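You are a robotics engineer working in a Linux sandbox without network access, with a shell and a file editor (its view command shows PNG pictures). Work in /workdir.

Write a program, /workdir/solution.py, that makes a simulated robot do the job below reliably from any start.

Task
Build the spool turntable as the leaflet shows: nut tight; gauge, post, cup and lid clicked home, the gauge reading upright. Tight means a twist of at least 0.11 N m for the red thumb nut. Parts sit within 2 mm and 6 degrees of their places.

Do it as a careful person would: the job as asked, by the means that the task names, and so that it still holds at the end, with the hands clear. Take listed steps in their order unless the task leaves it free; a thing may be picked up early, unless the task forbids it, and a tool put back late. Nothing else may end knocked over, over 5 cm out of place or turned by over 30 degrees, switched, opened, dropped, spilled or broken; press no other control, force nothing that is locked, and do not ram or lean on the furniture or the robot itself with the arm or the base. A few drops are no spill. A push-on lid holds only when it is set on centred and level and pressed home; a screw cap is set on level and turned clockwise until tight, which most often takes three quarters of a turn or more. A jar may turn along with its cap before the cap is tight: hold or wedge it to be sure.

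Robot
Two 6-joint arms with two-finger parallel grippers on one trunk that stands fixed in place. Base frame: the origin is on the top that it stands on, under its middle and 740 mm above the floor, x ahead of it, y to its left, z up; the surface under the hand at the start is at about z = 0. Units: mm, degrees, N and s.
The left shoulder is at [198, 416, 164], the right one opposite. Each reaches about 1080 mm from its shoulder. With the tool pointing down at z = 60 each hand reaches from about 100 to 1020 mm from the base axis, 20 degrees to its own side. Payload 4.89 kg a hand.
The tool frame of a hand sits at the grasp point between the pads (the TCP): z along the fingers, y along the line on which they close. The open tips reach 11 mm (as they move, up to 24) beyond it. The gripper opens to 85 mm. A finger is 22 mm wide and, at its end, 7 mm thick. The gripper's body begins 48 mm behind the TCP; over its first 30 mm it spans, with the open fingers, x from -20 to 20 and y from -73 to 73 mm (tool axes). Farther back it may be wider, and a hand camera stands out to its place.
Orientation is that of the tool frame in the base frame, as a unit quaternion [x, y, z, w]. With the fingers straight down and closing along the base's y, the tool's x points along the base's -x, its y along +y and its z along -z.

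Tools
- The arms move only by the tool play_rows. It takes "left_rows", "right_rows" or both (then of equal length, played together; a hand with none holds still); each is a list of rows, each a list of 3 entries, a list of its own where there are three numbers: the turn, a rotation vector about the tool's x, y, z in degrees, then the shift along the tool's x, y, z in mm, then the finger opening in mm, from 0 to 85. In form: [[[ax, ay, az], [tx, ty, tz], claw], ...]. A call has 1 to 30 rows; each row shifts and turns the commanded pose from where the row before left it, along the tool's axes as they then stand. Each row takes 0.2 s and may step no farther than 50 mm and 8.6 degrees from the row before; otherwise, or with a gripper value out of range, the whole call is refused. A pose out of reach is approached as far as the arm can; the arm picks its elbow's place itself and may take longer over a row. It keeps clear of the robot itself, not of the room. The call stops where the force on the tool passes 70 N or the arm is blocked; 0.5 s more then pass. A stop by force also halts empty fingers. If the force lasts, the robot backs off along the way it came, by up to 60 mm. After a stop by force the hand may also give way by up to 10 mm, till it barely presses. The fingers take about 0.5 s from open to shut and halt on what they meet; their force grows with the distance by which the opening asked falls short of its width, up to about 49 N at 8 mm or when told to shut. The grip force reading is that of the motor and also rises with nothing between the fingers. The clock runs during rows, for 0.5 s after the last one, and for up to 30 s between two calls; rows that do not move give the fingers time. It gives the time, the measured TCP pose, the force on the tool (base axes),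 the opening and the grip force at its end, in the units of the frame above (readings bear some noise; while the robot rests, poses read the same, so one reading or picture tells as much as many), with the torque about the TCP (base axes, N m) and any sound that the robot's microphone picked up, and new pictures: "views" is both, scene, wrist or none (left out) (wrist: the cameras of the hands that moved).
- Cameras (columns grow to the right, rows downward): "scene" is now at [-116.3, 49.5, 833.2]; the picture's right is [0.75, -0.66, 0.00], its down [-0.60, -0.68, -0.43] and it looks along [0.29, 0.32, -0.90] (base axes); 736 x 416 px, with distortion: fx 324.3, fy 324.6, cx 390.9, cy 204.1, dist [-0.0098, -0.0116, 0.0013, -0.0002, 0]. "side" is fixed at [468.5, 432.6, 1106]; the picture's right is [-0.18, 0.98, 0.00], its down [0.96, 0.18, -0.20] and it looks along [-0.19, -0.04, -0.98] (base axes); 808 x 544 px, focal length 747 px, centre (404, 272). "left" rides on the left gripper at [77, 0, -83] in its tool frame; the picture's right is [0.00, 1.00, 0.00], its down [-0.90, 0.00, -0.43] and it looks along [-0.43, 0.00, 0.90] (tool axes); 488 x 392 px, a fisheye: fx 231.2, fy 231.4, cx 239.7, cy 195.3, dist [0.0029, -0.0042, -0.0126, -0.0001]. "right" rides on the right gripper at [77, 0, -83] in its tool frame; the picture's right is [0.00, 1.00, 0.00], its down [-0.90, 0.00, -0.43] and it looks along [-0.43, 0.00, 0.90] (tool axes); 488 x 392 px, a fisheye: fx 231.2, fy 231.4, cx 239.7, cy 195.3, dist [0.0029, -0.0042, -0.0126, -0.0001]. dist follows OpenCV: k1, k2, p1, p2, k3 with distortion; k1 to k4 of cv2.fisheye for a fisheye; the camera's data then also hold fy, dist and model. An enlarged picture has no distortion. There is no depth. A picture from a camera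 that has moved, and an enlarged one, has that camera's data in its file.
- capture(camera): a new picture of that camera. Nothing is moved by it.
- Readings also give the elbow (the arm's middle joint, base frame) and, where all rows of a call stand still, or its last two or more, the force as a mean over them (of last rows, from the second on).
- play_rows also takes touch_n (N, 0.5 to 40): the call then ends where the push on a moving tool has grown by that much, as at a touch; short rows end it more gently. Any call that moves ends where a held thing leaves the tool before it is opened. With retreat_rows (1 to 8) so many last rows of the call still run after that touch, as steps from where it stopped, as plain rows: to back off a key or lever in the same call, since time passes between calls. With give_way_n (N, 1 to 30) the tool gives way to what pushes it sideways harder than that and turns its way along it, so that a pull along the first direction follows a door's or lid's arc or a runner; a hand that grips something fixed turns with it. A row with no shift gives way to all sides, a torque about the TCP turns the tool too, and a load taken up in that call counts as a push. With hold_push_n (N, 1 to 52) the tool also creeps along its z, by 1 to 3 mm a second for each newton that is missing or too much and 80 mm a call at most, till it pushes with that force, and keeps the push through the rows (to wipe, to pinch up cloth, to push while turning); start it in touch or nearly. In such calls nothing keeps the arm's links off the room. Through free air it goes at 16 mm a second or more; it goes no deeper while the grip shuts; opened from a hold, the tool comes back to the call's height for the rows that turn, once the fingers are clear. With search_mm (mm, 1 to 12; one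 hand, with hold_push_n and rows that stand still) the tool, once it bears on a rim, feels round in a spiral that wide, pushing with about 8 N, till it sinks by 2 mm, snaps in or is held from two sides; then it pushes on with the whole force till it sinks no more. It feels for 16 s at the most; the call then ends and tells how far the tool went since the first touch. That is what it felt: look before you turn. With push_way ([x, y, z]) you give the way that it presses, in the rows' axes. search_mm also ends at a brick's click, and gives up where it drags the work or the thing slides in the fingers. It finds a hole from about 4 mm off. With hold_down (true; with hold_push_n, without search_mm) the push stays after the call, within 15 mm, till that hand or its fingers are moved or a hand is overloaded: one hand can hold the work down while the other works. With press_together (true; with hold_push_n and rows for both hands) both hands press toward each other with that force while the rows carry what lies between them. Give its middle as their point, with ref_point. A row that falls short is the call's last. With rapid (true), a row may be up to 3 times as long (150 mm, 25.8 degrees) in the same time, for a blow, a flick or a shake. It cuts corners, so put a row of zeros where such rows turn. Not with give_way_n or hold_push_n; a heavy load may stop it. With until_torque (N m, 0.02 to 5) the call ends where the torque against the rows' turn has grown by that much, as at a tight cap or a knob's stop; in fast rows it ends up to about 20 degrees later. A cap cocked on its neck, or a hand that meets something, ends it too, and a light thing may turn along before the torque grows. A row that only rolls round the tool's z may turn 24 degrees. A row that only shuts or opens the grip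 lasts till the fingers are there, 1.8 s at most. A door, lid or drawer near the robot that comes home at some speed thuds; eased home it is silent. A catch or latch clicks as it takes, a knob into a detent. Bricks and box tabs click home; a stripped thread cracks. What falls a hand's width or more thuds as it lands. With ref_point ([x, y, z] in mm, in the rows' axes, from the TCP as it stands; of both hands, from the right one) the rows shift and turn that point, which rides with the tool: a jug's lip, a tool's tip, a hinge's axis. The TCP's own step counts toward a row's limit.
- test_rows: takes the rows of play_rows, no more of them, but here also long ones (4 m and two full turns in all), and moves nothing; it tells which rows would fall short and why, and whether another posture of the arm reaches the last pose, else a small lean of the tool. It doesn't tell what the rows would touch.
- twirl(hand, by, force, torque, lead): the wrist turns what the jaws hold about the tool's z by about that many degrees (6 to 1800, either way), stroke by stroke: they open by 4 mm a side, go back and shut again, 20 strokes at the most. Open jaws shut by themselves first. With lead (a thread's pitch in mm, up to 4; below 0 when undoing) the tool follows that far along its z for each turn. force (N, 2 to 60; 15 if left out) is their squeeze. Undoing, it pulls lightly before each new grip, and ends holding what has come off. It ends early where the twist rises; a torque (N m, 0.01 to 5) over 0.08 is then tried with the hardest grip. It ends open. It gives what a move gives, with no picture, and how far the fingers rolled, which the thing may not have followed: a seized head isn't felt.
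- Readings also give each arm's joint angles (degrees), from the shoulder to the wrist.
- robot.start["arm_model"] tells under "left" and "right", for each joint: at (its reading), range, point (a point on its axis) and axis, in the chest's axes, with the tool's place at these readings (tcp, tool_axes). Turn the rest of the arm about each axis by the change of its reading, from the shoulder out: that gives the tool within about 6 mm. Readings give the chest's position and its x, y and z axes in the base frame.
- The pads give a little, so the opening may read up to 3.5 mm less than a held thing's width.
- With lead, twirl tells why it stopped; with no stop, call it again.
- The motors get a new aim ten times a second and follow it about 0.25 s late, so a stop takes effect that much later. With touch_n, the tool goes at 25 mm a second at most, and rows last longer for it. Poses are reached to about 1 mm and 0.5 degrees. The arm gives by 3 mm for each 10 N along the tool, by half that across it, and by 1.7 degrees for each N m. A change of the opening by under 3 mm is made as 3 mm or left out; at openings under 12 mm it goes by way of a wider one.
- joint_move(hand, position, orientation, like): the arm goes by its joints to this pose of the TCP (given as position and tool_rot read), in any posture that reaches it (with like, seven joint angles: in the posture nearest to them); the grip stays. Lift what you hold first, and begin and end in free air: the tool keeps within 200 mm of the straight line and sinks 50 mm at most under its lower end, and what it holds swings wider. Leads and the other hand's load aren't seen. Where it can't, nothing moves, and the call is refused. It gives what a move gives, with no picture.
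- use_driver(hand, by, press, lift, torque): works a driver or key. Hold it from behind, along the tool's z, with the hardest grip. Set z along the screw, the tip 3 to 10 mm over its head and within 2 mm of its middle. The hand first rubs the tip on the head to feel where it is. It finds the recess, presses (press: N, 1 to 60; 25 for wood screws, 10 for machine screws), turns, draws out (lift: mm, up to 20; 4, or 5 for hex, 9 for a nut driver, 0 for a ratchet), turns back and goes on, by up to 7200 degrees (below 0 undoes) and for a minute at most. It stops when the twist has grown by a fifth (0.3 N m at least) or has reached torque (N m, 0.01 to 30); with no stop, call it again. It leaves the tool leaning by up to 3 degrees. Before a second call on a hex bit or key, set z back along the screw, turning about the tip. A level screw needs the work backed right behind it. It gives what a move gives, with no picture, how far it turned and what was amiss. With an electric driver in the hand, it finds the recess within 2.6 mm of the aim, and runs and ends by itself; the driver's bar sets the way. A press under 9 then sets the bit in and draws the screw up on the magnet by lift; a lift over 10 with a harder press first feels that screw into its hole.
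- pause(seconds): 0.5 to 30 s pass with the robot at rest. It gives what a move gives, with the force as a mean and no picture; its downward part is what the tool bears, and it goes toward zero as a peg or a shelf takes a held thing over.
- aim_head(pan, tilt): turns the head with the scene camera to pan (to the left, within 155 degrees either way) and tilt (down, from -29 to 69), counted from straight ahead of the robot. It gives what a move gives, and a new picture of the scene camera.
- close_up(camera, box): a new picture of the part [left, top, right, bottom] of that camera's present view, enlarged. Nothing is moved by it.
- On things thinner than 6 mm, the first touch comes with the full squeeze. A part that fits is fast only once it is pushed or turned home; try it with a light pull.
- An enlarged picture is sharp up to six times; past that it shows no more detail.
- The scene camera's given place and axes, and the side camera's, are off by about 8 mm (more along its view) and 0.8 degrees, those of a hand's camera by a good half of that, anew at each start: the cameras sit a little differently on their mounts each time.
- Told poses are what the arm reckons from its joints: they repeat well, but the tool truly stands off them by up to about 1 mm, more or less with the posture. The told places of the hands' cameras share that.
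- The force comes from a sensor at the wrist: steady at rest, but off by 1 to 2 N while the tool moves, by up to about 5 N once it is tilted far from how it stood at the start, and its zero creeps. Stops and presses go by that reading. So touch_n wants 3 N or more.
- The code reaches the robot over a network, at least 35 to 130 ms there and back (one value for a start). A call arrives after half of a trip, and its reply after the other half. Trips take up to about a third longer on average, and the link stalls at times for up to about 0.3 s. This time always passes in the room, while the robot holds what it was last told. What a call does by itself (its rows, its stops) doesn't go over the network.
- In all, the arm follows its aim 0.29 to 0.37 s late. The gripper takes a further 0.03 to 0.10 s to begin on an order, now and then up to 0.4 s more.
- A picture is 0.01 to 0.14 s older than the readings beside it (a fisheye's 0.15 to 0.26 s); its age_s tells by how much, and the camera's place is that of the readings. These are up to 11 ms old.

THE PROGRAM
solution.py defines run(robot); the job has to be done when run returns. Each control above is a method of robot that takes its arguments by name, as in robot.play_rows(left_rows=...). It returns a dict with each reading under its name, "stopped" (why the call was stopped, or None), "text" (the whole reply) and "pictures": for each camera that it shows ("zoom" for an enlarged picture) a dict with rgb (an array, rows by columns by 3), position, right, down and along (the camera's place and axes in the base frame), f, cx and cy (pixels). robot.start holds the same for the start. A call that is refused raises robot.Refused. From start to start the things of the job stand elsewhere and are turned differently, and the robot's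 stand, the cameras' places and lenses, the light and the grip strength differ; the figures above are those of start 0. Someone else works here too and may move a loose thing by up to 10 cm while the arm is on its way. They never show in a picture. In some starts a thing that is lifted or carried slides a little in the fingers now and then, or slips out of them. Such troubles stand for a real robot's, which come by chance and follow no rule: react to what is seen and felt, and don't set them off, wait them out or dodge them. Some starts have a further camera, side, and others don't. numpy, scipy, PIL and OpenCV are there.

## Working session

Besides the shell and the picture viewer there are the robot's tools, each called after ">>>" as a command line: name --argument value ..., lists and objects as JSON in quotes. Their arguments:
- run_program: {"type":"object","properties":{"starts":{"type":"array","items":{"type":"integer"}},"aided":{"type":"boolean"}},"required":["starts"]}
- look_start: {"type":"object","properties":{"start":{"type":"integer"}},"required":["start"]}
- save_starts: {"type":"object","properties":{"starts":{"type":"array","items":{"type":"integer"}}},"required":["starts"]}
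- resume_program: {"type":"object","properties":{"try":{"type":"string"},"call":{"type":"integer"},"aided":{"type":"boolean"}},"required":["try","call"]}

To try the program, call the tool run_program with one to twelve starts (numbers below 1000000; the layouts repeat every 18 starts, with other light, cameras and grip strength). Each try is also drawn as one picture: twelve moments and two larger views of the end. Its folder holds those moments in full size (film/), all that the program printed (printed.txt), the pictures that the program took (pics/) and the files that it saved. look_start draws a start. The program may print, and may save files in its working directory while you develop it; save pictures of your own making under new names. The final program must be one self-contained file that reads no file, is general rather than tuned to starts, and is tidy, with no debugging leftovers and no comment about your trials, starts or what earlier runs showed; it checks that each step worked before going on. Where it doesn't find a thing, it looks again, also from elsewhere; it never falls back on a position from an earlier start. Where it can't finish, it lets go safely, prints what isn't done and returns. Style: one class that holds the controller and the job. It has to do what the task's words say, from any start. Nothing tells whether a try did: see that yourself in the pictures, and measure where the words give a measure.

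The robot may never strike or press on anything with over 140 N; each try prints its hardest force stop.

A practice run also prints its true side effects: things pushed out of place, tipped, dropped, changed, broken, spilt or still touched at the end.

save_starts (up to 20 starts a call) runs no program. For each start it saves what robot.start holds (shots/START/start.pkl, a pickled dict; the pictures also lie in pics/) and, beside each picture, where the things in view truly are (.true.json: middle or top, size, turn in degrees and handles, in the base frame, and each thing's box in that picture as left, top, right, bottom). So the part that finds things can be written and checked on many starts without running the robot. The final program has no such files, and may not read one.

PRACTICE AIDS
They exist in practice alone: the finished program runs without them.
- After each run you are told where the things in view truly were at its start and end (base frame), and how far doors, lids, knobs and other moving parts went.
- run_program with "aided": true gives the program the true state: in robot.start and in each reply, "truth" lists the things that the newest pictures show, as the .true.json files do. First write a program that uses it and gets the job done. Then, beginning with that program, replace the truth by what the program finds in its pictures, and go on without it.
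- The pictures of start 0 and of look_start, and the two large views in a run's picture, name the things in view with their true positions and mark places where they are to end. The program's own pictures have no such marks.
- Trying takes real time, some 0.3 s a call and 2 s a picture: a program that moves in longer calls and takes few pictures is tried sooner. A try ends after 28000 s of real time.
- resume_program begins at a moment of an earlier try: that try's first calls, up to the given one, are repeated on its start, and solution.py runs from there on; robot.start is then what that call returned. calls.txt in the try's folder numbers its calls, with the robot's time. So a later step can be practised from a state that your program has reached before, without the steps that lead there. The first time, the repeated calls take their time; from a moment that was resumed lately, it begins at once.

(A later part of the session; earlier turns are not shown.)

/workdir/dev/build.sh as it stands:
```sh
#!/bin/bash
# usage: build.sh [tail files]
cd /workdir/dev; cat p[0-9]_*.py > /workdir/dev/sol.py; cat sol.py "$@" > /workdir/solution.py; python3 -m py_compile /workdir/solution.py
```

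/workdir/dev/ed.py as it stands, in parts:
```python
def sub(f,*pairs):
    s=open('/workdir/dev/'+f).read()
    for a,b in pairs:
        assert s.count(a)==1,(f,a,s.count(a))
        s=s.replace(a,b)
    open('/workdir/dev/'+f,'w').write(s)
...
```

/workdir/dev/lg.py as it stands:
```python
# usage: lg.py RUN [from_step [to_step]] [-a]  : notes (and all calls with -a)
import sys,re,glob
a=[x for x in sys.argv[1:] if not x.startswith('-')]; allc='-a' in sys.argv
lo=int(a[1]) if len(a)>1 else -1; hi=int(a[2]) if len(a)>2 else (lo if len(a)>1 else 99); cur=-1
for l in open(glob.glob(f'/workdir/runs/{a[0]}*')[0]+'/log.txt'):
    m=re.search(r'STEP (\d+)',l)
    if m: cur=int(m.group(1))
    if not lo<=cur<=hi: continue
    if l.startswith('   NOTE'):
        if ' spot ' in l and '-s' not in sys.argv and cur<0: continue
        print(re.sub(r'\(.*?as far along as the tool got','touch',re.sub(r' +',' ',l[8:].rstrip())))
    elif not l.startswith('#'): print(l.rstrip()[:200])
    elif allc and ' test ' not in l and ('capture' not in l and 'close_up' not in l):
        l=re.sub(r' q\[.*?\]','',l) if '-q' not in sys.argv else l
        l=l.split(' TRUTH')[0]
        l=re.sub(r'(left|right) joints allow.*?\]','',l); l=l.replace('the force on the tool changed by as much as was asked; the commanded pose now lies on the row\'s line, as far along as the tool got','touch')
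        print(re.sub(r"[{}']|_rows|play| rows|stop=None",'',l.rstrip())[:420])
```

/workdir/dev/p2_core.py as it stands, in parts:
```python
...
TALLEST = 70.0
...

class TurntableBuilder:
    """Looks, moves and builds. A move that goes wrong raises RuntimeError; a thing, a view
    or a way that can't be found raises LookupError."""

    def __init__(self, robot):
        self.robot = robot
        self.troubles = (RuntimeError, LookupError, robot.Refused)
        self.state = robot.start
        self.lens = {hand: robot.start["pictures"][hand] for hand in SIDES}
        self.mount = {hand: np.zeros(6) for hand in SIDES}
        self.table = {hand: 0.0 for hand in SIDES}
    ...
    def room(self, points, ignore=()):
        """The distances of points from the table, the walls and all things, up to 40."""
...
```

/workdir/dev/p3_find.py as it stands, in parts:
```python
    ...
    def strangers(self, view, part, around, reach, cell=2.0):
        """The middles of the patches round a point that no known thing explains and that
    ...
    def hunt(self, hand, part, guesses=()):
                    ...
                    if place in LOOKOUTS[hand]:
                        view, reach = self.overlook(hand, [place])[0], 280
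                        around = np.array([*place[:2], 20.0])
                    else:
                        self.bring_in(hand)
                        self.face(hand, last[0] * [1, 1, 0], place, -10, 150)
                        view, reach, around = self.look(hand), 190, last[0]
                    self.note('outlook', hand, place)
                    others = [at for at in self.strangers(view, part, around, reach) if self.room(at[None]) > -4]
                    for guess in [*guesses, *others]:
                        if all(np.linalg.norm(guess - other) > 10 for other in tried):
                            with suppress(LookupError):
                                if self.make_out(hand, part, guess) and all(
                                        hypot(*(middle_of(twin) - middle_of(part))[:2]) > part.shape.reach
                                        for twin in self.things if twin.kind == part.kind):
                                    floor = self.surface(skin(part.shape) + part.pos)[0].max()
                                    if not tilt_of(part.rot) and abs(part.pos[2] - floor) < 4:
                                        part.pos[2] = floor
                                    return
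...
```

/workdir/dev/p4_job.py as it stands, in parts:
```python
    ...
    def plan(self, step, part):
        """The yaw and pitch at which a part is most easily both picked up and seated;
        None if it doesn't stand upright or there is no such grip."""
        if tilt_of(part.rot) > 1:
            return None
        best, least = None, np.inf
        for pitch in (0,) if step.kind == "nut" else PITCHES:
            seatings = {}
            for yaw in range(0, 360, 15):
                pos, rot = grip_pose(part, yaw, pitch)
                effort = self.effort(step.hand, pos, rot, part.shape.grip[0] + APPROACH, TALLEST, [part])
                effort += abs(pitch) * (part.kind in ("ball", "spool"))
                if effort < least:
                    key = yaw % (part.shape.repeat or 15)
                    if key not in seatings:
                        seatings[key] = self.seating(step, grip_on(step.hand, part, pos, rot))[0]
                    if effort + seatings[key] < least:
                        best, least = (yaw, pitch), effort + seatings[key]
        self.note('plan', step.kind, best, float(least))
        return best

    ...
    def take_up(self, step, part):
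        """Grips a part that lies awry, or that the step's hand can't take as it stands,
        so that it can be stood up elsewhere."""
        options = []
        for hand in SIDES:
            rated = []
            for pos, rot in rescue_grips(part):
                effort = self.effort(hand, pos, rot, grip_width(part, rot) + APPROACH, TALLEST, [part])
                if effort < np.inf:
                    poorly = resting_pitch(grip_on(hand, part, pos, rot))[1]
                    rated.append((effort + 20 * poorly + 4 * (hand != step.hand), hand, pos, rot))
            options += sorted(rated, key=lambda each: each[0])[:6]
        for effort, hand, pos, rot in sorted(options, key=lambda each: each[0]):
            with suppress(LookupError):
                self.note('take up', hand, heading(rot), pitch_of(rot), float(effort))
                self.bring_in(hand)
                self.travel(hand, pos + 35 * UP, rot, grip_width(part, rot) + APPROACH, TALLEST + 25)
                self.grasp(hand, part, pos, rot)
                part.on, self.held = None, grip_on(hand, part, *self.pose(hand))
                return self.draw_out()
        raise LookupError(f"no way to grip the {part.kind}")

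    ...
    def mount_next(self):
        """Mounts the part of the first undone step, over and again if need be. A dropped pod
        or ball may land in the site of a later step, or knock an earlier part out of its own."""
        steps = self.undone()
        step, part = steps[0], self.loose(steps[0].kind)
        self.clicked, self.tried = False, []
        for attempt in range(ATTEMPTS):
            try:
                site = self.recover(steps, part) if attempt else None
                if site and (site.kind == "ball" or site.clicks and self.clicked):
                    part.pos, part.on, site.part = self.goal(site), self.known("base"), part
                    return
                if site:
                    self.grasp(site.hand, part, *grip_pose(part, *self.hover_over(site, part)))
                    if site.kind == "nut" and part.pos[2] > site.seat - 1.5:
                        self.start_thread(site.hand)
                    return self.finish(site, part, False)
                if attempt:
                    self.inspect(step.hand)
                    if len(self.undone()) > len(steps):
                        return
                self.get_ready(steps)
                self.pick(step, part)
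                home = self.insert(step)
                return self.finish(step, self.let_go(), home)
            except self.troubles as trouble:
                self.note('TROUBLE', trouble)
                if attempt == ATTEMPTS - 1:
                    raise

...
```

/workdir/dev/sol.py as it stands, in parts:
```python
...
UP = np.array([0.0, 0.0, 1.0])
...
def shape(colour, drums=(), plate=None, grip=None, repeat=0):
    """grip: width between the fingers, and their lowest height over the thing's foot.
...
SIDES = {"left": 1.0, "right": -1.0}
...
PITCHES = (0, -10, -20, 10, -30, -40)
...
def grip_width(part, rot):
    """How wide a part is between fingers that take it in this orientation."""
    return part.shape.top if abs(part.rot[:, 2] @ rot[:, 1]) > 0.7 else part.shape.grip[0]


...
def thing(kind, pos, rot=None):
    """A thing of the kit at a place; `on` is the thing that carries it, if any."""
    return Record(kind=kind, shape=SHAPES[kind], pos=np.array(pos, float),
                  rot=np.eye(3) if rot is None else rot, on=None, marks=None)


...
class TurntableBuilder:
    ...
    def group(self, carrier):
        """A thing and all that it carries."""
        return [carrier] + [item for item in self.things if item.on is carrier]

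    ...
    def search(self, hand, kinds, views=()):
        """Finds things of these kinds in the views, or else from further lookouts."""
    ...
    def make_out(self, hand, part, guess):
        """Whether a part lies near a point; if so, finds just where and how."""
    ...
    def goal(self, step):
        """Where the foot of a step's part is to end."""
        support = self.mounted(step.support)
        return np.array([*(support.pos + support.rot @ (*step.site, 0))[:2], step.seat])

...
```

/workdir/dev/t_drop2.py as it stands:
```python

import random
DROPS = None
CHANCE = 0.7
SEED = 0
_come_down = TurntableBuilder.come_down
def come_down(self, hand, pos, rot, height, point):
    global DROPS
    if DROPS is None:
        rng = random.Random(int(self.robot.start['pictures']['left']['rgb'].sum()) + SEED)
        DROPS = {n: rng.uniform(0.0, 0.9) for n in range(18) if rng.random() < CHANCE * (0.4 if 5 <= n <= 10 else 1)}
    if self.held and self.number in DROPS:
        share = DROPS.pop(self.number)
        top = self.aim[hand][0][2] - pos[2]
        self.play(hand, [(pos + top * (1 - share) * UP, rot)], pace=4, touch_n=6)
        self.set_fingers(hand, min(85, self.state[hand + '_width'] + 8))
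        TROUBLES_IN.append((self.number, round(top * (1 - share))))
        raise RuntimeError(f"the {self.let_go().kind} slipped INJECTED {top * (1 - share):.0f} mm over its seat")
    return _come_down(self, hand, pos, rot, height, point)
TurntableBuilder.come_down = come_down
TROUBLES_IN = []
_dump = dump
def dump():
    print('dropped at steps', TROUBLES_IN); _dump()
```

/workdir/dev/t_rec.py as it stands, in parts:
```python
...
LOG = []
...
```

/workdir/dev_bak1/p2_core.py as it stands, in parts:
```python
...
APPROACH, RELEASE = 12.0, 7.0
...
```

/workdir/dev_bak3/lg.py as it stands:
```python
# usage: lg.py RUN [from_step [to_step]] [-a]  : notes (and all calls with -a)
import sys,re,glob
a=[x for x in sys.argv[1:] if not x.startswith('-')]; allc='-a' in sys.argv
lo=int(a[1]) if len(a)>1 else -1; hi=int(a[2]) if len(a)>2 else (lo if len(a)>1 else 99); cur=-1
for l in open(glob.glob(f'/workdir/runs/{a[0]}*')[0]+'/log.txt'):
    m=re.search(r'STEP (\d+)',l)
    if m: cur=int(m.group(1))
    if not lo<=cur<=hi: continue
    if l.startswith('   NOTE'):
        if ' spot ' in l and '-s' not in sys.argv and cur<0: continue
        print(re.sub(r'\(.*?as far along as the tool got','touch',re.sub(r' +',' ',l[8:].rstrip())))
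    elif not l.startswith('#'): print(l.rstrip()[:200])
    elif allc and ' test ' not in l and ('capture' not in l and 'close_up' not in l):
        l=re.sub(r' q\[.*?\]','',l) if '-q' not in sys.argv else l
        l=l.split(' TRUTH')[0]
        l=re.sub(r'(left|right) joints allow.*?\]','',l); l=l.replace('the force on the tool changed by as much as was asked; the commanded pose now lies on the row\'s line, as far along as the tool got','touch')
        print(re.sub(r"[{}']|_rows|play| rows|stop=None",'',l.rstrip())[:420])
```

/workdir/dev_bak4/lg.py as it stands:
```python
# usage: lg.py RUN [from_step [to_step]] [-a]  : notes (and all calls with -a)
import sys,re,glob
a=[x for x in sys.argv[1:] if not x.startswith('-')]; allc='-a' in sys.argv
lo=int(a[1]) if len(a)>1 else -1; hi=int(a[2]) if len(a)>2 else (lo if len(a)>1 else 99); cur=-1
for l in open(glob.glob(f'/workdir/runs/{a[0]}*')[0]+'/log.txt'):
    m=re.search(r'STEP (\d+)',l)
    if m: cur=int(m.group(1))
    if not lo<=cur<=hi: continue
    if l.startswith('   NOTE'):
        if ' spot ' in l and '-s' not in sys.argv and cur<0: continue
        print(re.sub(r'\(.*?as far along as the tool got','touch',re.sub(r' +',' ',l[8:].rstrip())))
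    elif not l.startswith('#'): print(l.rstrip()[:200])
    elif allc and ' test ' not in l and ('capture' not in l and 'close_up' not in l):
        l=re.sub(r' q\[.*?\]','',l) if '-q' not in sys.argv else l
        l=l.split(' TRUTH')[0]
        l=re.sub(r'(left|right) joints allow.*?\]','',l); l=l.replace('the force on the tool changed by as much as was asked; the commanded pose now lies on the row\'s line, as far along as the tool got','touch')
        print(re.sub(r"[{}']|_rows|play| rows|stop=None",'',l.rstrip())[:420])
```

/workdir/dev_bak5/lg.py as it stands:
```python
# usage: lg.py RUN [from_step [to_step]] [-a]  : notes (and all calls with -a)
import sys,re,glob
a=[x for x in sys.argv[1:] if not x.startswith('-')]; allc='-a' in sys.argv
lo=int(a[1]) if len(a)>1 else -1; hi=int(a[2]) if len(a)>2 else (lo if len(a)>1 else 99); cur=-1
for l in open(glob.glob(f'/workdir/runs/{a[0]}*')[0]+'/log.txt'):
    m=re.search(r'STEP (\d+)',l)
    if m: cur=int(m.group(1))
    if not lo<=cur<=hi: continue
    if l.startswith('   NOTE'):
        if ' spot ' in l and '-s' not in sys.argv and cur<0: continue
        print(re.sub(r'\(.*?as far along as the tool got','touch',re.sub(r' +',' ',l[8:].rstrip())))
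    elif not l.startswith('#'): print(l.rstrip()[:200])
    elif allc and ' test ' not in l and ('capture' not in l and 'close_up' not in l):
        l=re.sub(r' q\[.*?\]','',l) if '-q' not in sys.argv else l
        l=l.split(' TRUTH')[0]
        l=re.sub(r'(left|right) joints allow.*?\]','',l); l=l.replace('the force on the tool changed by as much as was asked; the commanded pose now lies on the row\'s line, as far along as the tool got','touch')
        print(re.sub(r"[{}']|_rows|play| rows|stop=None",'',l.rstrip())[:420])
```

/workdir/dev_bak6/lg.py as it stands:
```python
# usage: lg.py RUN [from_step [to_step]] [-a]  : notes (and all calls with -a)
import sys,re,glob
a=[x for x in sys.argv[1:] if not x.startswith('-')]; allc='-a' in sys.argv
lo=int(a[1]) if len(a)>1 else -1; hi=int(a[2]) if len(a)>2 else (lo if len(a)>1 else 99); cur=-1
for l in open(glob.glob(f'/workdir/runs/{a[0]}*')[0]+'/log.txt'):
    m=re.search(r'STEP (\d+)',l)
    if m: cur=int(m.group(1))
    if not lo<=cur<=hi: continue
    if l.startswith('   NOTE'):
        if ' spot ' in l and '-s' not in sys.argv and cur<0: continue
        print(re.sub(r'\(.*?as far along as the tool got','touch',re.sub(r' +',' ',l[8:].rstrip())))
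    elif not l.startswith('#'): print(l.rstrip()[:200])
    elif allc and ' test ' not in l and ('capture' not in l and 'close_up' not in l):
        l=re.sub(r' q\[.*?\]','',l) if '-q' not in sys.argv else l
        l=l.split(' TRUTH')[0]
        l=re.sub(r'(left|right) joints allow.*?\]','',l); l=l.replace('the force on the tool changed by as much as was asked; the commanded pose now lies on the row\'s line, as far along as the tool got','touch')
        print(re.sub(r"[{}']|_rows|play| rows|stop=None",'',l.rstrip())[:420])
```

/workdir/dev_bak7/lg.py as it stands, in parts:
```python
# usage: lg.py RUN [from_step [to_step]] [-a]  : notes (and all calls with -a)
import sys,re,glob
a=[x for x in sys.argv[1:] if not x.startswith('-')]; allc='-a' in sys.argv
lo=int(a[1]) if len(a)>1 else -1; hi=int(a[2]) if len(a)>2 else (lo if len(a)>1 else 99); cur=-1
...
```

```bash
cd /workdir/dev && python3 - <<'E'
from ed import sub
sub('p4_job.py',
("""        best, least = None, np.inf
        for pitch in (0,) if step.kind == "nut" else PITCHES:
""","""        best, least, rise = None, np.inf, headroom(part)
        for pitch in (0,) if step.kind == "nut" else PITCHES:
"""),
("part.shape.grip[0] + APPROACH, TALLEST, [part])\n                effort += abs","part.shape.grip[0] + APPROACH, rise, [part])\n                effort += abs"),
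("""        options = []
        for hand in SIDES:
            rated = []""","""        options, rise = [], headroom(part)
        for hand in SIDES:
            rated = []"""),
("grip_width(part, rot) + APPROACH, TALLEST, [part])","grip_width(part, rot) + APPROACH, rise, [part])"),
("""                if site and (site.kind == "ball" or site.clicks and self.clicked):
""","""                resting = site and site.kind in ("ball", "spool") and part.pos[2] < site.seat + 2
                if resting or site and site.clicks and self.clicked:
"""))
sub('p2_core.py',
("""

class TurntableBuilder:""",'''

def headroom(part):
    """How far the hand has to be able to rise from its grip on a part."""
    return max(TALLEST - part.pos[2], 35)


class TurntableBuilder:'''))
sub('p3_find.py',
("""                    others = [at for at in self.strangers(view, part, around, reach) if self.room(at[None]) > -4]
                    for guess in [*guesses, *others]:
""","""                    patches = self.strangers(view, part, around, reach)
                    for guess in [*guesses, *(at for at in patches if self.room(at[None])[0] > -4)]:
"""))
E
cat > /tmp/t_seed.py <<'E'
SEED = 3
E
./build.sh t_rec.py t_run.py t_drop2.py /tmp/t_seed.py; sed -n '/def hunt/,/def note/p' p3_find.py
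```

```text
    def hunt(self, hand, part, guesses=()):
        """Finds a part wherever and however it lies: at the guessed middles, round its last
        known place, or else anywhere on the table."""
        last, tried = (part.pos, part.rot), []
        around = part.pos * [1, 1, 0] + 20 * UP
        outlooks = [(each, place) for each in sorted(SIDES, key=lambda name: name != hand) for place
                    in [-40, 50] + sorted(LOOKOUTS[each], key=lambda at: hypot(*(around[:2] - at[:2])))]
        self.things = [item for item in self.things if item is not part]
        try:
            for hand, place in outlooks:
                with suppress(LookupError):
                    if place in LOOKOUTS[hand]:
                        view, reach = self.overlook(hand, [place])[0], 280
                        around = np.array([*place[:2], 20.0])
                    else:
                        self.bring_in(hand)
                        self.face(hand, last[0] * [1, 1, 0], place, -10, 150)
                        view, reach, around = self.look(hand), 190, last[0]
                    self.note('outlook', hand, place)
                    patches = self.strangers(view, part, around, reach)
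                    for guess in [*guesses, *(at for at in patches if self.room(at[None])[0] > -4)]:
                        if all(np.linalg.norm(guess - other) > 10 for other in tried):
                            with suppress(LookupError):
                                if self.make_out(hand, part, guess) and all(
                                        hypot(*(middle_of(twin) - middle_of(part))[:2]) > part.shape.reach
                                        for twin in self.things if twin.kind == part.kind):
                                    floor = self.surface(skin(part.shape) + part.pos)[0].max()
                                    if not tilt_of(part.rot) and abs(part.pos[2] - floor) < 4:
                                        part.pos[2] = floor
                                    return
                                tried.append(guess)
            part.pos, part.rot = last
            raise LookupError(f"the {part.kind} is not to be seen")
        finally:
            self.things.append(part)

    def note(self, *words):
```

```bash
cd /workdir/dev && sed -n '590,596p' ../runs/050_start113/calls.txt; python3 lg.py 050_start110 0 | cut -c1-200 | grep -B8 -A3 "fell short"; python3 lg.py 050_start110 0 -a -q | cut -c1-330 | grep -B6 "fell short"
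```

```text
590 1091.1 s play_rows
591 1091.2 s close_up
592 1092.7 s play_rows
593 1094.2 s play_rows
594 1095.7 s play_rows
595 1095.8 s test_rows
596 1097.7 s play_rows
#93 183s base 0.52 [-0.28 -0.02 -0.1 ] [251.42 442.27 0. ] -81.42
#94 183s support 0.29 [-0.35 -0.06 -0.13] [251.8 442.27 0. ] -81.42
#97 187s in hand 0.85 0.84 [ 0.1 0. -0.04] -0.09 25.7
#99 190s TROUBLE the pod slipped INJECTED 11 mm over its seat
 at mount_next:1983 > insert:1771 > come_down:2129 RuntimeError
#106 199s base 0.38 [0.7 0.04 0.18] [251.08 442.23 0. ] -81.44
#109 203s outlook left -40
#109 203s stranger [296.58 486.67 25. ] 0.92
#113 209s TROUBLE the left hand fell short
 at mount_next:1968 > recover:1931 > hunt:1358 > make_out:1320 > look_from_two_sides:1279 > face:1142 > travel:866 > glide:776 RuntimeError
#120 216s base 0.4 [-0.1 -0.34 -0.03] [251.21 441.9 0. ] -81.48
#123 221s outlook left -40
#108 203.4  left: 16, claw 85.0 -> [214.5, 523.8, 147.7] F[0.4, 0.3, -0.2] T[-0.07, 0.03, 0.02] w85.0 g0.1 q[-64.5, -46.9, 0.0, 145.9, 95.1, 99.3, -65.3] 
#109 203s outlook left -40
#109 203s stranger [296.58 486.67 25. ] 0.92
#111 207.1  left: 11, claw 85.0 -> [211.9, 523.9, 106.0] F[0.0, 0.6, 1.0] T[-0.09, -0.04, 0.02] w85.0 g0.0 q[-65.3, -45.4, 0.0, 151.9, 102.9, 99.4, -67.0] 
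#112 208.0  left: 4, claw 85.0 -> [211.9, 523.9, 106.0] F[0.0, 0.3, 0.8] T[-0.04, -0.03, 0.01] w85.0 g0.1 q[-65.3, -45.4, 0.0, 151.9, 102.9, 99.4, -67.0]  left hand out of reach, approached as far as the arm can: row 1 (row 1: the arm would meet the robots body; short by 11.0 mm and 4.0 degrees) |
#113 208.9  left: 4, claw 85.0 -> [211.9, 523.9, 106.0] F[0.1, 0.3, 0.8] T[-0.04, -0.02, 0.01] w85.0 g0.0 q[-65.3, -45.4, 0.0, 151.9, 102.9, 99.4, -67.0]  left hand out of reach, approached as far as the arm can: row 1 (row 1: the arm would meet the robots body; short by 11.0 mm and 4.0 degrees) |
#113 209s TROUBLE the left hand fell short
```

```bash
cd /workdir/dev && cat > t_ghost.py <<'E'

GHOSTS = []
_get_ready = TurntableBuilder.get_ready
def get_ready(self, steps):
    _get_ready(self, steps)
    step = steps[0]
    if self.number not in [g[0] for g in GHOSTS] and self.number not in (6, 7, 9, 10):
        ghost = thing(step.kind, self.goal(step))
        n = len(LOG)
        try: found = self.make_out(step.hand, ghost, self.goal(step) + ghost.shape.top / 2 * UP)
        except self.troubles as e: found = str(e)[:20]
        s = [l.split('made out')[1].split()[1] for l in LOG[n:] if 'made out' in l]
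        GHOSTS.append((self.number, s[-1] if s else None, *(['FOUND ' + str(found)] if found else [])))
        self.tried = []
TurntableBuilder.get_ready = get_ready
_dump2 = dump
def dump():
    print('ghosts', GHOSTS); _dump2()
E
./build.sh t_rec.py t_run.py t_drop2.py t_ghost.py
```

```text
(no output)
```

>>> run_program --starts '[113,108,111,114,117,122]' --aided true

```text
start 113: the program ran to its end; ended at 1865 s after 906 calls; force stops 0; side effects: none; picture: runs/051_start113/film.png
truly, at the start (base frame, mm): turntable base middle [306.0, 430.0, 31.0], turned -98.0 degrees; race disc middle [188.0, 629.0, 7.0], turned -107.0 degrees; ball cage middle [281.0, 787.0, 7.0], turned -83.0 degrees; spool platter middle [289.0, 229.0, 10.0], turned -98.0 degrees; sample spool middle [490.0, 94.0, 22.0], turned -71.0 degrees; steel ball middle [410.0, 698.0, 13.0], turned -99.0 degrees; steel ball middle [402.0, 653.0, 13.0], turned -99.0 degrees; steel ball middle [395.0, 607.0, 13.0], turned -99.0 degrees; steel ball middle [455.0, 691.0, 13.0], turned -99.0 degrees; steel ball middle [448.0, 645.0, 13.0], turned -99.0 degrees; steel ball middle [441.0, 600.0, 13.0], turned -99.0 degrees; felt plug middle [470.0, 208.0, 9.0], turned -112.0 degrees; desiccant pod middle [333.0, 692.0, 20.0], turned -68.0 degrees; desiccant pod middle [526.0, 749.0, 20.0], turned -126.0 degrees; red thumb nut middle [128.0, 221.0, 7.0], turned -100.0 degrees; wiper post middle [478.0, 303.0, 24.0], turned -52.0 degrees
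truly, at the end (base frame, mm): turntable base middle [355.0, 399.0, 31.0], turned -100.0 degrees; race disc middle [359.0, 423.0, 19.0], turned -161.0 degrees; ball cage middle [359.0, 423.0, 22.0], turned -98.0 degrees; spool platter middle [359.0, 424.0, 40.0], turned 177.0 degrees; sample spool middle [359.0, 423.0, 58.0], turned -111.0 degrees; steel ball middle [325.0, 409.0, 23.0], turned -124.0 degrees; steel ball middle [364.0, 459.0, 23.0], turned 112.0 degrees; steel ball middle [388.0, 399.0, 23.0], turned -8.0 degrees; steel ball middle [330.0, 445.0, 23.0], turned -173.0 degrees; steel ball middle [393.0, 437.0, 23.0], turned -111.0 degrees; steel ball middle [354.0, 387.0, 23.0], turned -68.0 degrees; felt plug middle [382.0, 312.0, 72.0], turned -107.0 degrees; desiccant pod middle [322.0, 497.0, 32.0], turned -78.0 degrees; desiccant pod middle [420.0, 479.0, 32.0], turned -136.0 degrees; red thumb nut middle [359.0, 423.0, 58.0], turned 165.0 degrees; wiper post middle [382.0, 313.0, 36.0], turned -50.0 degrees
troubles: [] cpu 278
ghosts [(0, '0.21'), (1, '0.16'), (2, '0.43', 'FOUND True'), (3, '0.04'), (4, '0.0'), (5, '0.18'), (8, '0.07'), (11, '-0.03'), (12, '0.0'), (13, '0.23'), (14, '0.0'), (15, '0.0'), (16, '0.0'), (17, '-0.15')]
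dropped at steps [(3, 7), (4, 48), (5, 11), (7, 8), (9, 12), (10, 5), (14, 11), (15, 13), (16, 9), (17, 4)]

start 108: the program ran to its end; ended at 2391 s after 1153 calls; force stops 0; side effects: none; picture: runs/051_start108/film.png
truly, at the start (base frame, mm): turntable base middle [312.0, 419.0, 31.0], turned -98.0 degrees; race disc middle [270.0, 618.0, 7.0], turned -88.0 degrees; ball cage middle [221.0, 767.0, 7.0], turned -84.0 degrees; spool platter middle [191.0, 222.0, 10.0], turned -85.0 degrees; sample spool middle [483.0, 95.0, 22.0], turned -75.0 degrees; steel ball middle [375.0, 704.0, 13.0], turned -79.0 degrees; steel ball middle [384.0, 659.0, 13.0], turned -79.0 degrees; steel ball middle [393.0, 613.0, 13.0], turned -79.0 degrees; steel ball middle [420.0, 713.0, 13.0], turned -79.0 degrees; steel ball middle [429.0, 667.0, 13.0], turned -79.0 degrees; steel ball middle [438.0, 622.0, 13.0], turned -79.0 degrees; felt plug middle [382.0, 150.0, 9.0], turned -109.0 degrees; desiccant pod middle [310.0, 719.0, 20.0], turned -82.0 degrees; desiccant pod middle [458.0, 822.0, 20.0], turned -83.0 degrees; red thumb nut middle [280.0, 80.0, 7.0], turned -100.0 degrees; wiper post middle [379.0, 221.0, 24.0], turned -108.0 degrees
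truly, at the end (base frame, mm): turntable base middle [306.0, 411.0, 31.0], turned -98.0 degrees; race disc middle [309.0, 436.0, 19.0], turned -124.0 degrees; ball cage middle [310.0, 436.0, 22.0], turned -158.0 degrees; spool platter middle [309.0, 436.0, 40.0], turned -167.0 degrees; sample spool middle [309.0, 436.0, 58.0], turned -98.0 degrees; steel ball middle [281.0, 458.0, 23.0], turned -168.0 degrees; steel ball middle [344.0, 451.0, 23.0], turned -106.0 degrees; steel ball middle [305.0, 401.0, 23.0], turned -48.0 degrees; steel ball middle [277.0, 422.0, 23.0], turned -122.0 degrees; steel ball middle [315.0, 473.0, 23.0], turned -19.0 degrees; steel ball middle [338.0, 415.0, 23.0], turned 22.0 degrees; felt plug middle [336.0, 327.0, 72.0], turned -116.0 degrees; desiccant pod middle [269.0, 509.0, 32.0], turned -106.0 degrees; desiccant pod middle [368.0, 495.0, 32.0], turned -109.0 degrees; red thumb nut middle [309.0, 436.0, 58.0], turned -168.0 degrees; wiper post middle [336.0, 326.0, 36.0], turned -115.0 degrees
troubles: ['828s the ball is not where it was', '1005s the ball slipped out of the fingers', '1085s the ball is not on its site', '1760s the cup has slid in the fingers', '1921s the right hand fell short', '2028s the fingers did not close on the felt'] cpu 336
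ghosts [(0, '0.36', 'FOUND True'), (1, '0.32'), (2, '0.43', 'FOUND True'), (3, '0.05'), (4, '0.0'), (5, '0.09'), (8, '0.06'), (11, '0.0'), (12, '0.0'), (13, '0.34', 'FOUND True'), (14, '0.0'), (15, '0.0'), (16, '0.0'), (17, '-0.26')]
dropped at steps [(0, 10), (1, 21), (3, 27), (4, 18), (5, 3), (7, 13), (9, 11), (11, 20), (14, 4), (15, 5), (16, 6)]

start 111: the program ran to its end; ended at 2215 s after 1073 calls; force stops 0; side effects: none; picture: runs/051_start111/film.png
truly, at the start (base frame, mm): turntable base middle [298.0, 423.0, 31.0], turned -91.0 degrees; race disc middle [241.0, 625.0, 7.0], turned -103.0 degrees; ball cage middle [169.0, 762.0, 7.0], turned -101.0 degrees; spool platter middle [189.0, 225.0, 10.0], turned -107.0 degrees; sample spool middle [523.0, 111.0, 22.0], turned -56.0 degrees; steel ball middle [387.0, 694.0, 13.0], turned -84.0 degrees; steel ball middle [393.0, 648.0, 13.0], turned -84.0 degrees; steel ball middle [398.0, 602.0, 13.0], turned -84.0 degrees; steel ball middle [433.0, 699.0, 13.0], turned -84.0 degrees; steel ball middle [438.0, 653.0, 13.0], turned -84.0 degrees; steel ball middle [443.0, 607.0, 13.0], turned -84.0 degrees; felt plug middle [476.0, 223.0, 9.0], turned -75.0 degrees; desiccant pod middle [276.0, 811.0, 20.0], turned -96.0 degrees; desiccant pod middle [581.0, 754.0, 20.0], turned -64.0 degrees; red thumb nut middle [163.0, 118.0, 7.0], turned -58.0 degrees; wiper post middle [360.0, 247.0, 24.0], turned -122.0 degrees
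truly, at the end (base frame, mm): turntable base middle [298.0, 417.0, 31.0], turned -91.0 degrees; race disc middle [298.0, 442.0, 19.0], turned -131.0 degrees; ball cage middle [298.0, 443.0, 22.0], turned -151.0 degrees; spool platter middle [298.0, 442.0, 40.0], turned 163.0 degrees; sample spool middle [298.0, 442.0, 58.0], turned -87.0 degrees; steel ball middle [268.0, 462.0, 23.0], turned -159.0 degrees; steel ball middle [330.0, 461.0, 23.0], turned -112.0 degrees; steel ball middle [297.0, 406.0, 23.0], turned -53.0 degrees; steel ball middle [267.0, 426.0, 23.0], turned -110.0 degrees; steel ball middle [299.0, 481.0, 23.0], turned -49.0 degrees; steel ball middle [331.0, 423.0, 23.0], turned 7.0 degrees; felt plug middle [340.0, 336.0, 72.0], turned -10.0 degrees; desiccant pod middle [249.0, 509.0, 32.0], turned -139.0 degrees; desiccant pod middle [348.0, 508.0, 32.0], turned 55.0 degrees; red thumb nut middle [298.0, 442.0, 58.0], turned -127.0 degrees; wiper post middle [339.0, 337.0, 36.0], turned -87.0 degrees
troubles: ['1803s the right hand fell short', '1852s the felt slipped out of the fingers'] cpu 361
ghosts [(0, '0.13'), (1, '0.32'), (2, '0.41', 'FOUND True'), (3, '0.04'), (4, '0.0'), (5, '0.26'), (8, '0.05'), (11, '-0.0'), (12, '0.0'), (13, '0.2'), (14, '0.0'), (15, '0.0'), (16, '0.0'), (17, '-0.13')]
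dropped at steps [(0, 15), (3, 35), (4, 40), (11, 40), (12, 4), (13, 26), (14, 7), (15, 3), (16, 4), (17, 31)]

start 114: the program ran to its end; ended at 2184 s after 1053 calls; force stops 0; side effects: none; picture: runs/051_start114/film.png
truly, at the start (base frame, mm): turntable base middle [311.0, 441.0, 31.0], turned -80.0 degrees; race disc middle [294.0, 643.0, 7.0], turned -90.0 degrees; ball cage middle [202.0, 775.0, 7.0], turned -89.0 degrees; spool platter middle [229.0, 238.0, 10.0], turned -103.0 degrees; sample spool middle [499.0, 82.0, 22.0], turned -100.0 degrees; steel ball middle [393.0, 714.0, 13.0], turned -89.0 degrees; steel ball middle [394.0, 668.0, 13.0], turned -89.0 degrees; steel ball middle [395.0, 622.0, 13.0], turned -89.0 degrees; steel ball middle [439.0, 715.0, 13.0], turned -89.0 degrees; steel ball middle [440.0, 669.0, 13.0], turned -89.0 degrees; steel ball middle [441.0, 623.0, 13.0], turned -89.0 degrees; felt plug middle [446.0, 232.0, 9.0], turned -60.0 degrees; desiccant pod middle [332.0, 809.0, 20.0], turned -94.0 degrees; desiccant pod middle [456.0, 825.0, 20.0], turned -95.0 degrees; red thumb nut middle [329.0, 258.0, 7.0], turned -93.0 degrees; wiper post middle [370.0, 263.0, 24.0], turned -76.0 degrees
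truly, at the end (base frame, mm): turntable base middle [325.0, 411.0, 31.0], turned -80.0 degrees; race disc middle [321.0, 435.0, 19.0], turned -122.0 degrees; ball cage middle [321.0, 436.0, 22.0], turned 159.0 degrees; spool platter middle [321.0, 435.0, 40.0], turned 177.0 degrees; sample spool middle [321.0, 435.0, 58.0], turned -134.0 degrees; steel ball middle [287.0, 449.0, 23.0], turned -166.0 degrees; steel ball middle [350.0, 460.0, 23.0], turned -117.0 degrees; steel ball middle [327.0, 399.0, 23.0], turned -44.0 degrees; steel ball middle [293.0, 413.0, 23.0], turned -135.0 degrees; steel ball middle [315.0, 472.0, 23.0], turned 150.0 degrees; steel ball middle [356.0, 422.0, 23.0], turned 31.0 degrees; felt plug middle [381.0, 339.0, 72.0], turned -50.0 degrees; desiccant pod middle [261.0, 492.0, 32.0], turned 138.0 degrees; desiccant pod middle [359.0, 509.0, 32.0], turned -101.0 degrees; red thumb nut middle [321.0, 435.0, 58.0], turned -153.0 degrees; wiper post middle [381.0, 339.0, 36.0], turned -81.0 degrees
troubles: [] cpu 331
ghosts [(0, '0.12'), (1, '0.3'), (2, '0.49', 'FOUND True'), (3, '0.03'), (4, '0.0'), (5, '0.05'), (8, '0.08'), (11, '-0.02'), (12, '0.0'), (13, '0.29'), (14, '0.0'), (15, '0.0'), (16, '0.0'), (17, '-0.1')]
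dropped at steps [(0, 19), (3, 19), (4, 49), (6, 6), (8, 10), (9, 7), (10, 15), (11, 35), (12, 14), (14, 7), (16, 19), (17, 4)]

start 117: the program ran to its end; ended at 2085 s after 1008 calls; force stops 0; side effects: none; picture: runs/051_start117/film.png
truly, at the start (base frame, mm): turntable base middle [272.0, 415.0, 31.0], turned -94.0 degrees; race disc middle [114.0, 621.0, 7.0], turned -96.0 degrees; ball cage middle [105.0, 785.0, 7.0], turned -56.0 degrees; spool platter middle [66.0, 285.0, 10.0], turned -83.0 degrees; sample spool middle [424.0, 142.0, 22.0], turned -90.0 degrees; steel ball middle [302.0, 696.0, 13.0], turned -100.0 degrees; steel ball middle [294.0, 650.0, 13.0], turned -100.0 degrees; steel ball middle [286.0, 605.0, 13.0], turned -100.0 degrees; steel ball middle [347.0, 688.0, 13.0], turned -100.0 degrees; steel ball middle [339.0, 643.0, 13.0], turned -100.0 degrees; steel ball middle [332.0, 597.0, 13.0], turned -100.0 degrees; felt plug middle [250.0, 166.0, 9.0], turned -58.0 degrees; desiccant pod middle [302.0, 801.0, 20.0], turned -53.0 degrees; desiccant pod middle [233.0, 825.0, 20.0], turned -101.0 degrees; red thumb nut middle [140.0, 164.0, 7.0], turned -87.0 degrees; wiper post middle [275.0, 240.0, 24.0], turned -68.0 degrees
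truly, at the end (base frame, mm): turntable base middle [271.0, 415.0, 31.0], turned -94.0 degrees; race disc middle [274.0, 440.0, 19.0], turned -161.0 degrees; ball cage middle [274.0, 440.0, 22.0], turned 146.0 degrees; spool platter middle [273.0, 440.0, 40.0], turned -87.0 degrees; sample spool middle [274.0, 439.0, 58.0], turned -125.0 degrees; steel ball middle [243.0, 462.0, 23.0], turned 169.0 degrees; steel ball middle [306.0, 457.0, 23.0], turned -145.0 degrees; steel ball middle [272.0, 405.0, 23.0], turned 129.0 degrees; steel ball middle [241.0, 425.0, 23.0], turned -134.0 degrees; steel ball middle [277.0, 477.0, 23.0], turned -82.0 degrees; steel ball middle [305.0, 420.0, 23.0], turned 174.0 degrees; felt plug middle [307.0, 333.0, 72.0], turned -63.0 degrees; desiccant pod middle [228.0, 510.0, 32.0], turned -118.0 degrees; desiccant pod middle [328.0, 503.0, 32.0], turned -150.0 degrees; red thumb nut middle [273.0, 440.0, 58.0], turned -160.0 degrees; wiper post middle [307.0, 332.0, 36.0], turned -82.0 degrees
troubles: ['292s the pod is not where it was'] cpu 345
ghosts [(0, '0.21'), (1, '0.29'), (2, '0.33'), (3, '0.07'), (4, '0.0'), (5, '0.12'), (8, '0.11'), (11, '0.0'), (12, '0.0'), (13, '0.14'), (14, '0.0'), (15, '0.0'), (16, '0.0'), (17, '-0.01')]
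dropped at steps [(0, 7), (1, 11), (2, 4), (3, 32), (4, 10), (7, 5), (8, 7), (9, 3), (10, 2), (11, 41), (13, 11), (17, 10)]

start 122: the program ran to its end; ended at 2061 s after 1010 calls; force stops 0; side effects: none; picture: runs/051_start122/film.png
truly, at the start (base frame, mm): turntable base middle [242.0, 417.0, 31.0], turned -90.0 degrees; race disc middle [85.0, 593.0, 7.0], turned -79.0 degrees; ball cage middle [129.0, 770.0, 7.0], turned -74.0 degrees; spool platter middle [80.0, 228.0, 10.0], turned -100.0 degrees; sample spool middle [363.0, 102.0, 22.0], turned -107.0 degrees; steel ball middle [296.0, 699.0, 13.0], turned -95.0 degrees; steel ball middle [292.0, 653.0, 13.0], turned -95.0 degrees; steel ball middle [288.0, 607.0, 13.0], turned -95.0 degrees; steel ball middle [342.0, 695.0, 13.0], turned -95.0 degrees; steel ball middle [338.0, 649.0, 13.0], turned -95.0 degrees; steel ball middle [334.0, 603.0, 13.0], turned -95.0 degrees; felt plug middle [223.0, 165.0, 9.0], turned -85.0 degrees; desiccant pod middle [250.0, 814.0, 20.0], turned -106.0 degrees; desiccant pod middle [220.0, 694.0, 20.0], turned -94.0 degrees; red thumb nut middle [191.0, 81.0, 7.0], turned -66.0 degrees; wiper post middle [226.0, 243.0, 24.0], turned -122.0 degrees
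truly, at the end (base frame, mm): turntable base middle [262.0, 403.0, 31.0], turned -90.0 degrees; race disc middle [262.0, 428.0, 19.0], turned -156.0 degrees; ball cage middle [262.0, 428.0, 22.0], turned -149.0 degrees; spool platter middle [262.0, 428.0, 40.0], turned -174.0 degrees; sample spool middle [262.0, 429.0, 58.0], turned -137.0 degrees; steel ball middle [232.0, 446.0, 23.0], turned 158.0 degrees; steel ball middle [295.0, 447.0, 23.0], turned -140.0 degrees; steel ball middle [263.0, 390.0, 23.0], turned 158.0 degrees; steel ball middle [231.0, 408.0, 23.0], turned -111.0 degrees; steel ball middle [263.0, 466.0, 23.0], turned -85.0 degrees; steel ball middle [295.0, 409.0, 23.0], turned 112.0 degrees; felt plug middle [303.0, 323.0, 72.0], turned -85.0 degrees; desiccant pod middle [312.0, 494.0, 32.0], turned -122.0 degrees; desiccant pod middle [211.0, 494.0, 32.0], turned 175.0 degrees; red thumb nut middle [262.0, 428.0, 58.0], turned -104.0 degrees; wiper post middle [304.0, 323.0, 36.0], turned -122.0 degrees
troubles: ['375s the gauge is not where it was', '846s the ball slipped out of the fingers'] cpu 355
ghosts [(0, '0.37', 'FOUND True'), (1, '0.41', 'FOUND True'), (2, '0.43', 'FOUND True'), (3, '0.05'), (4, '0.0'), (5, '0.04'), (8, '0.68'), (11, '0.0'), (12, '0.0'), (13, '0.28'), (14, '0.0'), (15, '0.0'), (16, '0.0'), (17, '-0.02')]
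dropped at steps [(2, 11), (3, 21), (4, 43), (6, 7), (8, 5), (11, 22), (13, 14), (14, 11), (17, 21)]
```

```bash
cd /workdir/dev && cat > /tmp/g1.py <<'E'
import re,glob,numpy as np
names={'pod':'desiccant pod','post':'wiper post','race':'race disc','cage':'ball cage','platter':'spool platter','spool':'sample spool','nut':'red thumb nut','felt':'felt plug'}
for run in sorted(glob.glob('/workdir/runs/051_*')):
    L=open(run+'/log.txt').read().split('\n'); ghost=False; step=None; trouble=False
    for l in L:
        m=re.search(r'STEP (\d+)',l)
        if m: step=int(m.group(1)); trouble=False
        if 'TROUBLE' in l: trouble=True
        if 'made out' in l and step in (0,1,2,13):
            print(run[-3:],step,'real? ' if trouble else 'GHOST ',re.sub(' +',' ',l.split('made out')[1])[:150])
E
python3 /tmp/g1.py | sort -k3,3 -k2,2n
```

```text
108 0 GHOST   pod 0.36 [274.29 520.81 15.55] [-0.02 -0.4 0.92] [(0.36, 30), (0.36, 20), (0.26, 30), (0.17, 30), (0.15, 110)]
111 0 GHOST   pod 0.13 [252.38 523.91 13.92] [-0.29 -0.74 0.61] [(0.13, 50), (0.1, 120), (0.1, 80), (0.06, 50), (-0.14, 100)]
113 0 GHOST   pod 0.21 [358.62 534.82 13.83] [0.34 0.21 0.92] [(0.21, 20), (0.2, 30), (0.16, 60), (0.14, 30), (0.13, 70)]
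114 0 GHOST   pod 0.12 [255.84 527.76 15.11] [-0.79 -0.49 0.37] [(0.12, 70), (0.1, 50), (0.09, 50), (0.08, 50), (0.04, 110)]
117 0 GHOST   pod 0.21 [235.6 508.83 4.05] [-0.32 0.06 0.94] [(0.21, 20), (0.17, 50), (0.16, 60), (0.15, 60), (0.13, 60)]
122 0 GHOST   pod 0.37 [197.18 509.01 7.02] [-0.08 -0.01 1. ] [(0.37, 0), (0.14, 50), (0.06, 50), (0.03, 50), (-0.05, 10)]
108 1 GHOST   pod 0.32 [376.13 509.74 13.65] [-0.15 -0.47 0.87] [(0.32, 30), (0.16, 30), (0.15, 110), (0.15, 70), (0.14, 120)]
111 1 GHOST   pod 0.32 [352.84 510.11 12.48] [-0.37 0.31 0.87] [(0.32, 30), (0.19, 30), (0.18, 30), (0.17, 70), (0.15, 120)]
113 1 GHOST   pod 0.16 [462.96 527.87 8.34] [-0.18 -0.46 0.87] [(0.16, 30), (0.12, 120), (0.11, 110), (0.11, 70), (0.09, 120)]
114 1 GHOST   pod 0.3 [348.12 538.1 15.21] [-0.39 0.18 0.9 ] [(0.3, 30), (0.27, 30), (0.19, 70), (0.16, 110), (0.14, 30)]
117 1 GHOST   pod 0.29 [328.08 509.49 13.07] [-0.08 -0.45 0.89] [(0.29, 30), (0.14, 70), (0.13, 120), (0.13, 110), (0.11, 70)]
122 1 GHOST   pod 0.41 [293.03 513.53 17.6 ] [-0.15 -0.48 0.87] [(0.41, 30), (0.2, 110), (0.19, 70), (0.18, 110), (0.18, 70)]
108 2 GHOST   gauge 0.43 [265.08 349.41 18.03] [-0.02 0.05 -1. ] [(0.43, 180), (0.42, 180), (0.12, 80), (0.07, 120), (0.02, 0)]
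111 2 GHOST   gauge 0.41 [260.91 346.43 18.52] [-0.03 0.03 -1. ] [(0.41, 180), (0.4, 180), (0.36, 180), (0.32, 150), (0.19, 150)]
113 2 GHOST   gauge 0.43 [343.48 369.84 18.54] [-0.02 0.03 -1. ] [(0.43, 180), (0.42, 180), (0.22, 150), (0.18, 150), (0.13, 80)]
114 2 GHOST   gauge 0.49 [289.61 359.91 17.86] [-0.02 0.03 -1. ] [(0.49, 180), (0.22, 20), (0.19, 80), (0.15, 100), (0.13, 170)]
117 2 GHOST   gauge 0.33 [230.37 341.3 18.26] [-0.04 0.06 -1. ] [(0.33, 180), (0.32, 180), (0.22, 150), (0.15, 150), (0.13, 30)]
122 2 GHOST   gauge 0.43 [207.41 340.47 17.95] [-0.06 0.05 -1. ] [(0.43, 180), (0.42, 180), (0.41, 180), (0.39, 180), (0.34, 160)]
108 13 GHOST   post 0.34 [340.93 329.13 14.13] [-0.41 -0.21 0.89] [(0.34, 30), (0.15, 90), (0.14, 120), (0.14, 50), (0.13, 80)]
111 13 GHOST   post 0.2 [342.94 339.36 14.23] [-0.38 -0.21 0.9 ] [(0.2, 30), (0.17, 90), (0.14, 30), (0.13, 50), (0.12, 90)]
113 13 GHOST   post 0.23 [389.17 301.61 47.41] [-0.26 0.43 -0.86] [(0.23, 150), (0.2, 30), (0.19, 30), (0.16, 140), (0.15, 50)]
114 13 GHOST   post 0.29 [378.39 346.17 8.45] [ 0.11 -0.36 0.93] [(0.29, 150), (0.29, 20), (0.17, 120), (0.13, 150), (0.13, 100)]
117 13 GHOST   post 0.14 [313.57 335.56 10.94] [-0.4 -0.21 0.89] [(0.14, 30), (0.13, 90), (0.12, 110), (0.12, 100), (0.12, 80)]
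122 13 GHOST   post 0.28 [307.61 323.95 18.34] [-0.44 -0.18 0.88] [(0.28, 30), (0.2, 30), (0.17, 90), (0.14, 90), (0.13, 120)]
108 0 real?   pod 0.7 [275.18 516.97 12.45] [ 0. -0. 1.] [(0.7, 0), (0.69, 0), (0.4, 20), (0.26, 30), (0.17, 90)]
111 0 real?   pod 0.73 [249.05 516.33 12.3 ] [ 0.02 -0.03 1. ] [(0.73, 0), (0.71, 0), (0.7, 0), (0.61, 10), (0.45, 30)]
114 0 real?   pod 0.75 [247.31 522.18 15.39] [-0.21 -0.1 0.97] [(0.75, 10), (0.74, 10), (0.61, 10), (0.58, 10), (0.51, 0)]
114 0 real?   pod 0.77 [160.35 620.86 -0.02] [-0. -0. 1.] [(0.77, 0), (0.76, 0), (0.46, 20), (0.45, 10), (0.22, 40)]
117 0 real?   pod 0.71 [229.61 509.6 11.87] [-0.01 0.01 1. ] [(0.71, 0), (0.7, 0), (0.64, 10), (0.61, 0), (0.58, 10)]
108 1 real?   pod 0.68 [374.84 502.37 12.06] [0. 0. 1.] [(0.68, 0), (0.67, 0), (0.34, 30), (0.31, 30), (0.15, 120)]
117 1 real?   pod 0.0 [211.95 827.55 7.65] [0.16 0.17 0.97] [(0.0, 120), (0.0, 110), (0.0, 100), (0.0, 90), (0.0, 60)]
117 1 real?   pod 0.7 [329.5 502.45 11.98] [-0.01 0. 1. ] [(0.7, 0), (0.69, 0), (0.68, 0), (0.25, 30), (0.15, 100)]
117 1 real?   pod 0.73 [175.04 875.38 0.03] [-0. 0. 1.] [(0.73, 0), (0.72, 0), (0.45, 10), (0.35, 0), (0.25, 40)]
117 2 real?   gauge 0.79 [230.21 341.68 29.76] [-0. 0. -1.] [(0.79, 180), (0.78, 180), (0.69, 0), (0.6, 160), (0.58, 160)]
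122 2 real?   gauge 0.08 [85.82 53.31 37. ] [-0.71 -0.28 -0.64] [(0.08, 130), (0.05, 160), (0.05, 120), (0.04, 160), (0.04, 140)]
122 2 real?   gauge 0.83 [206.95 340.65 29.38] [-0. 0.01 -1. ] [(0.83, 180), (0.69, 0), (0.6, 150), (0.59, 160), (0.56, 160)]
122 2 real?   gauge 0.85 [46.85 83.07 17.26] [-0.01 -0.05 -1. ] [(0.85, 180), (0.84, 180), (0.83, 180), (0.8, 170), (0.77, 170)]
111 13 real?   post 0.32 [344.46 339.14 13.91] [-0.4 -0.21 0.89] [(0.32, 30), (0.15, 40), (0.14, 40), (0.13, 110), (0.13, 90)]
111 13 real?   post 0.66 [316.1 383.97 19.6 ] [0.95 0.3 0.02] [(0.66, 90), (0.65, 90), (0.35, 90), (0.29, 170), (0.27, 80)]
111 13 real?   post 0.68 [240.35 199.79 0.15] [ 0. -0. 1.] [(0.68, 0), (0.67, 0), (0.53, 0), (0.33, 180), (0.29, 150)]
111 13 real?   post 0.72 [238.61 201.99 7.68] [ 0.87 -0.5 0.01] [(0.72, 90), (0.56, 90), (0.46, 150), (0.38, 150), (0.33, 150)]
111 13 real?   post 0.72 [238.71 201.76 7.47] [ 0.87 -0.5 0.01] [(0.72, 90), (0.71, 90), (0.55, 90), (0.54, 150), (0.35, 20)]
117 13 real?   post 0.6 [307.38 331.61 13.16] [-0. 0. 1.] [(0.6, 0), (0.57, 180), (0.56, 180), (0.33, 150), (0.14, 90)]
122 13 real?   post 0.6 [303.82 323.04 13.07] [ 0. -0. 1.] [(0.6, 0), (0.57, 180), (0.56, 180), (0.5, 0), (0.19, 120)]
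```

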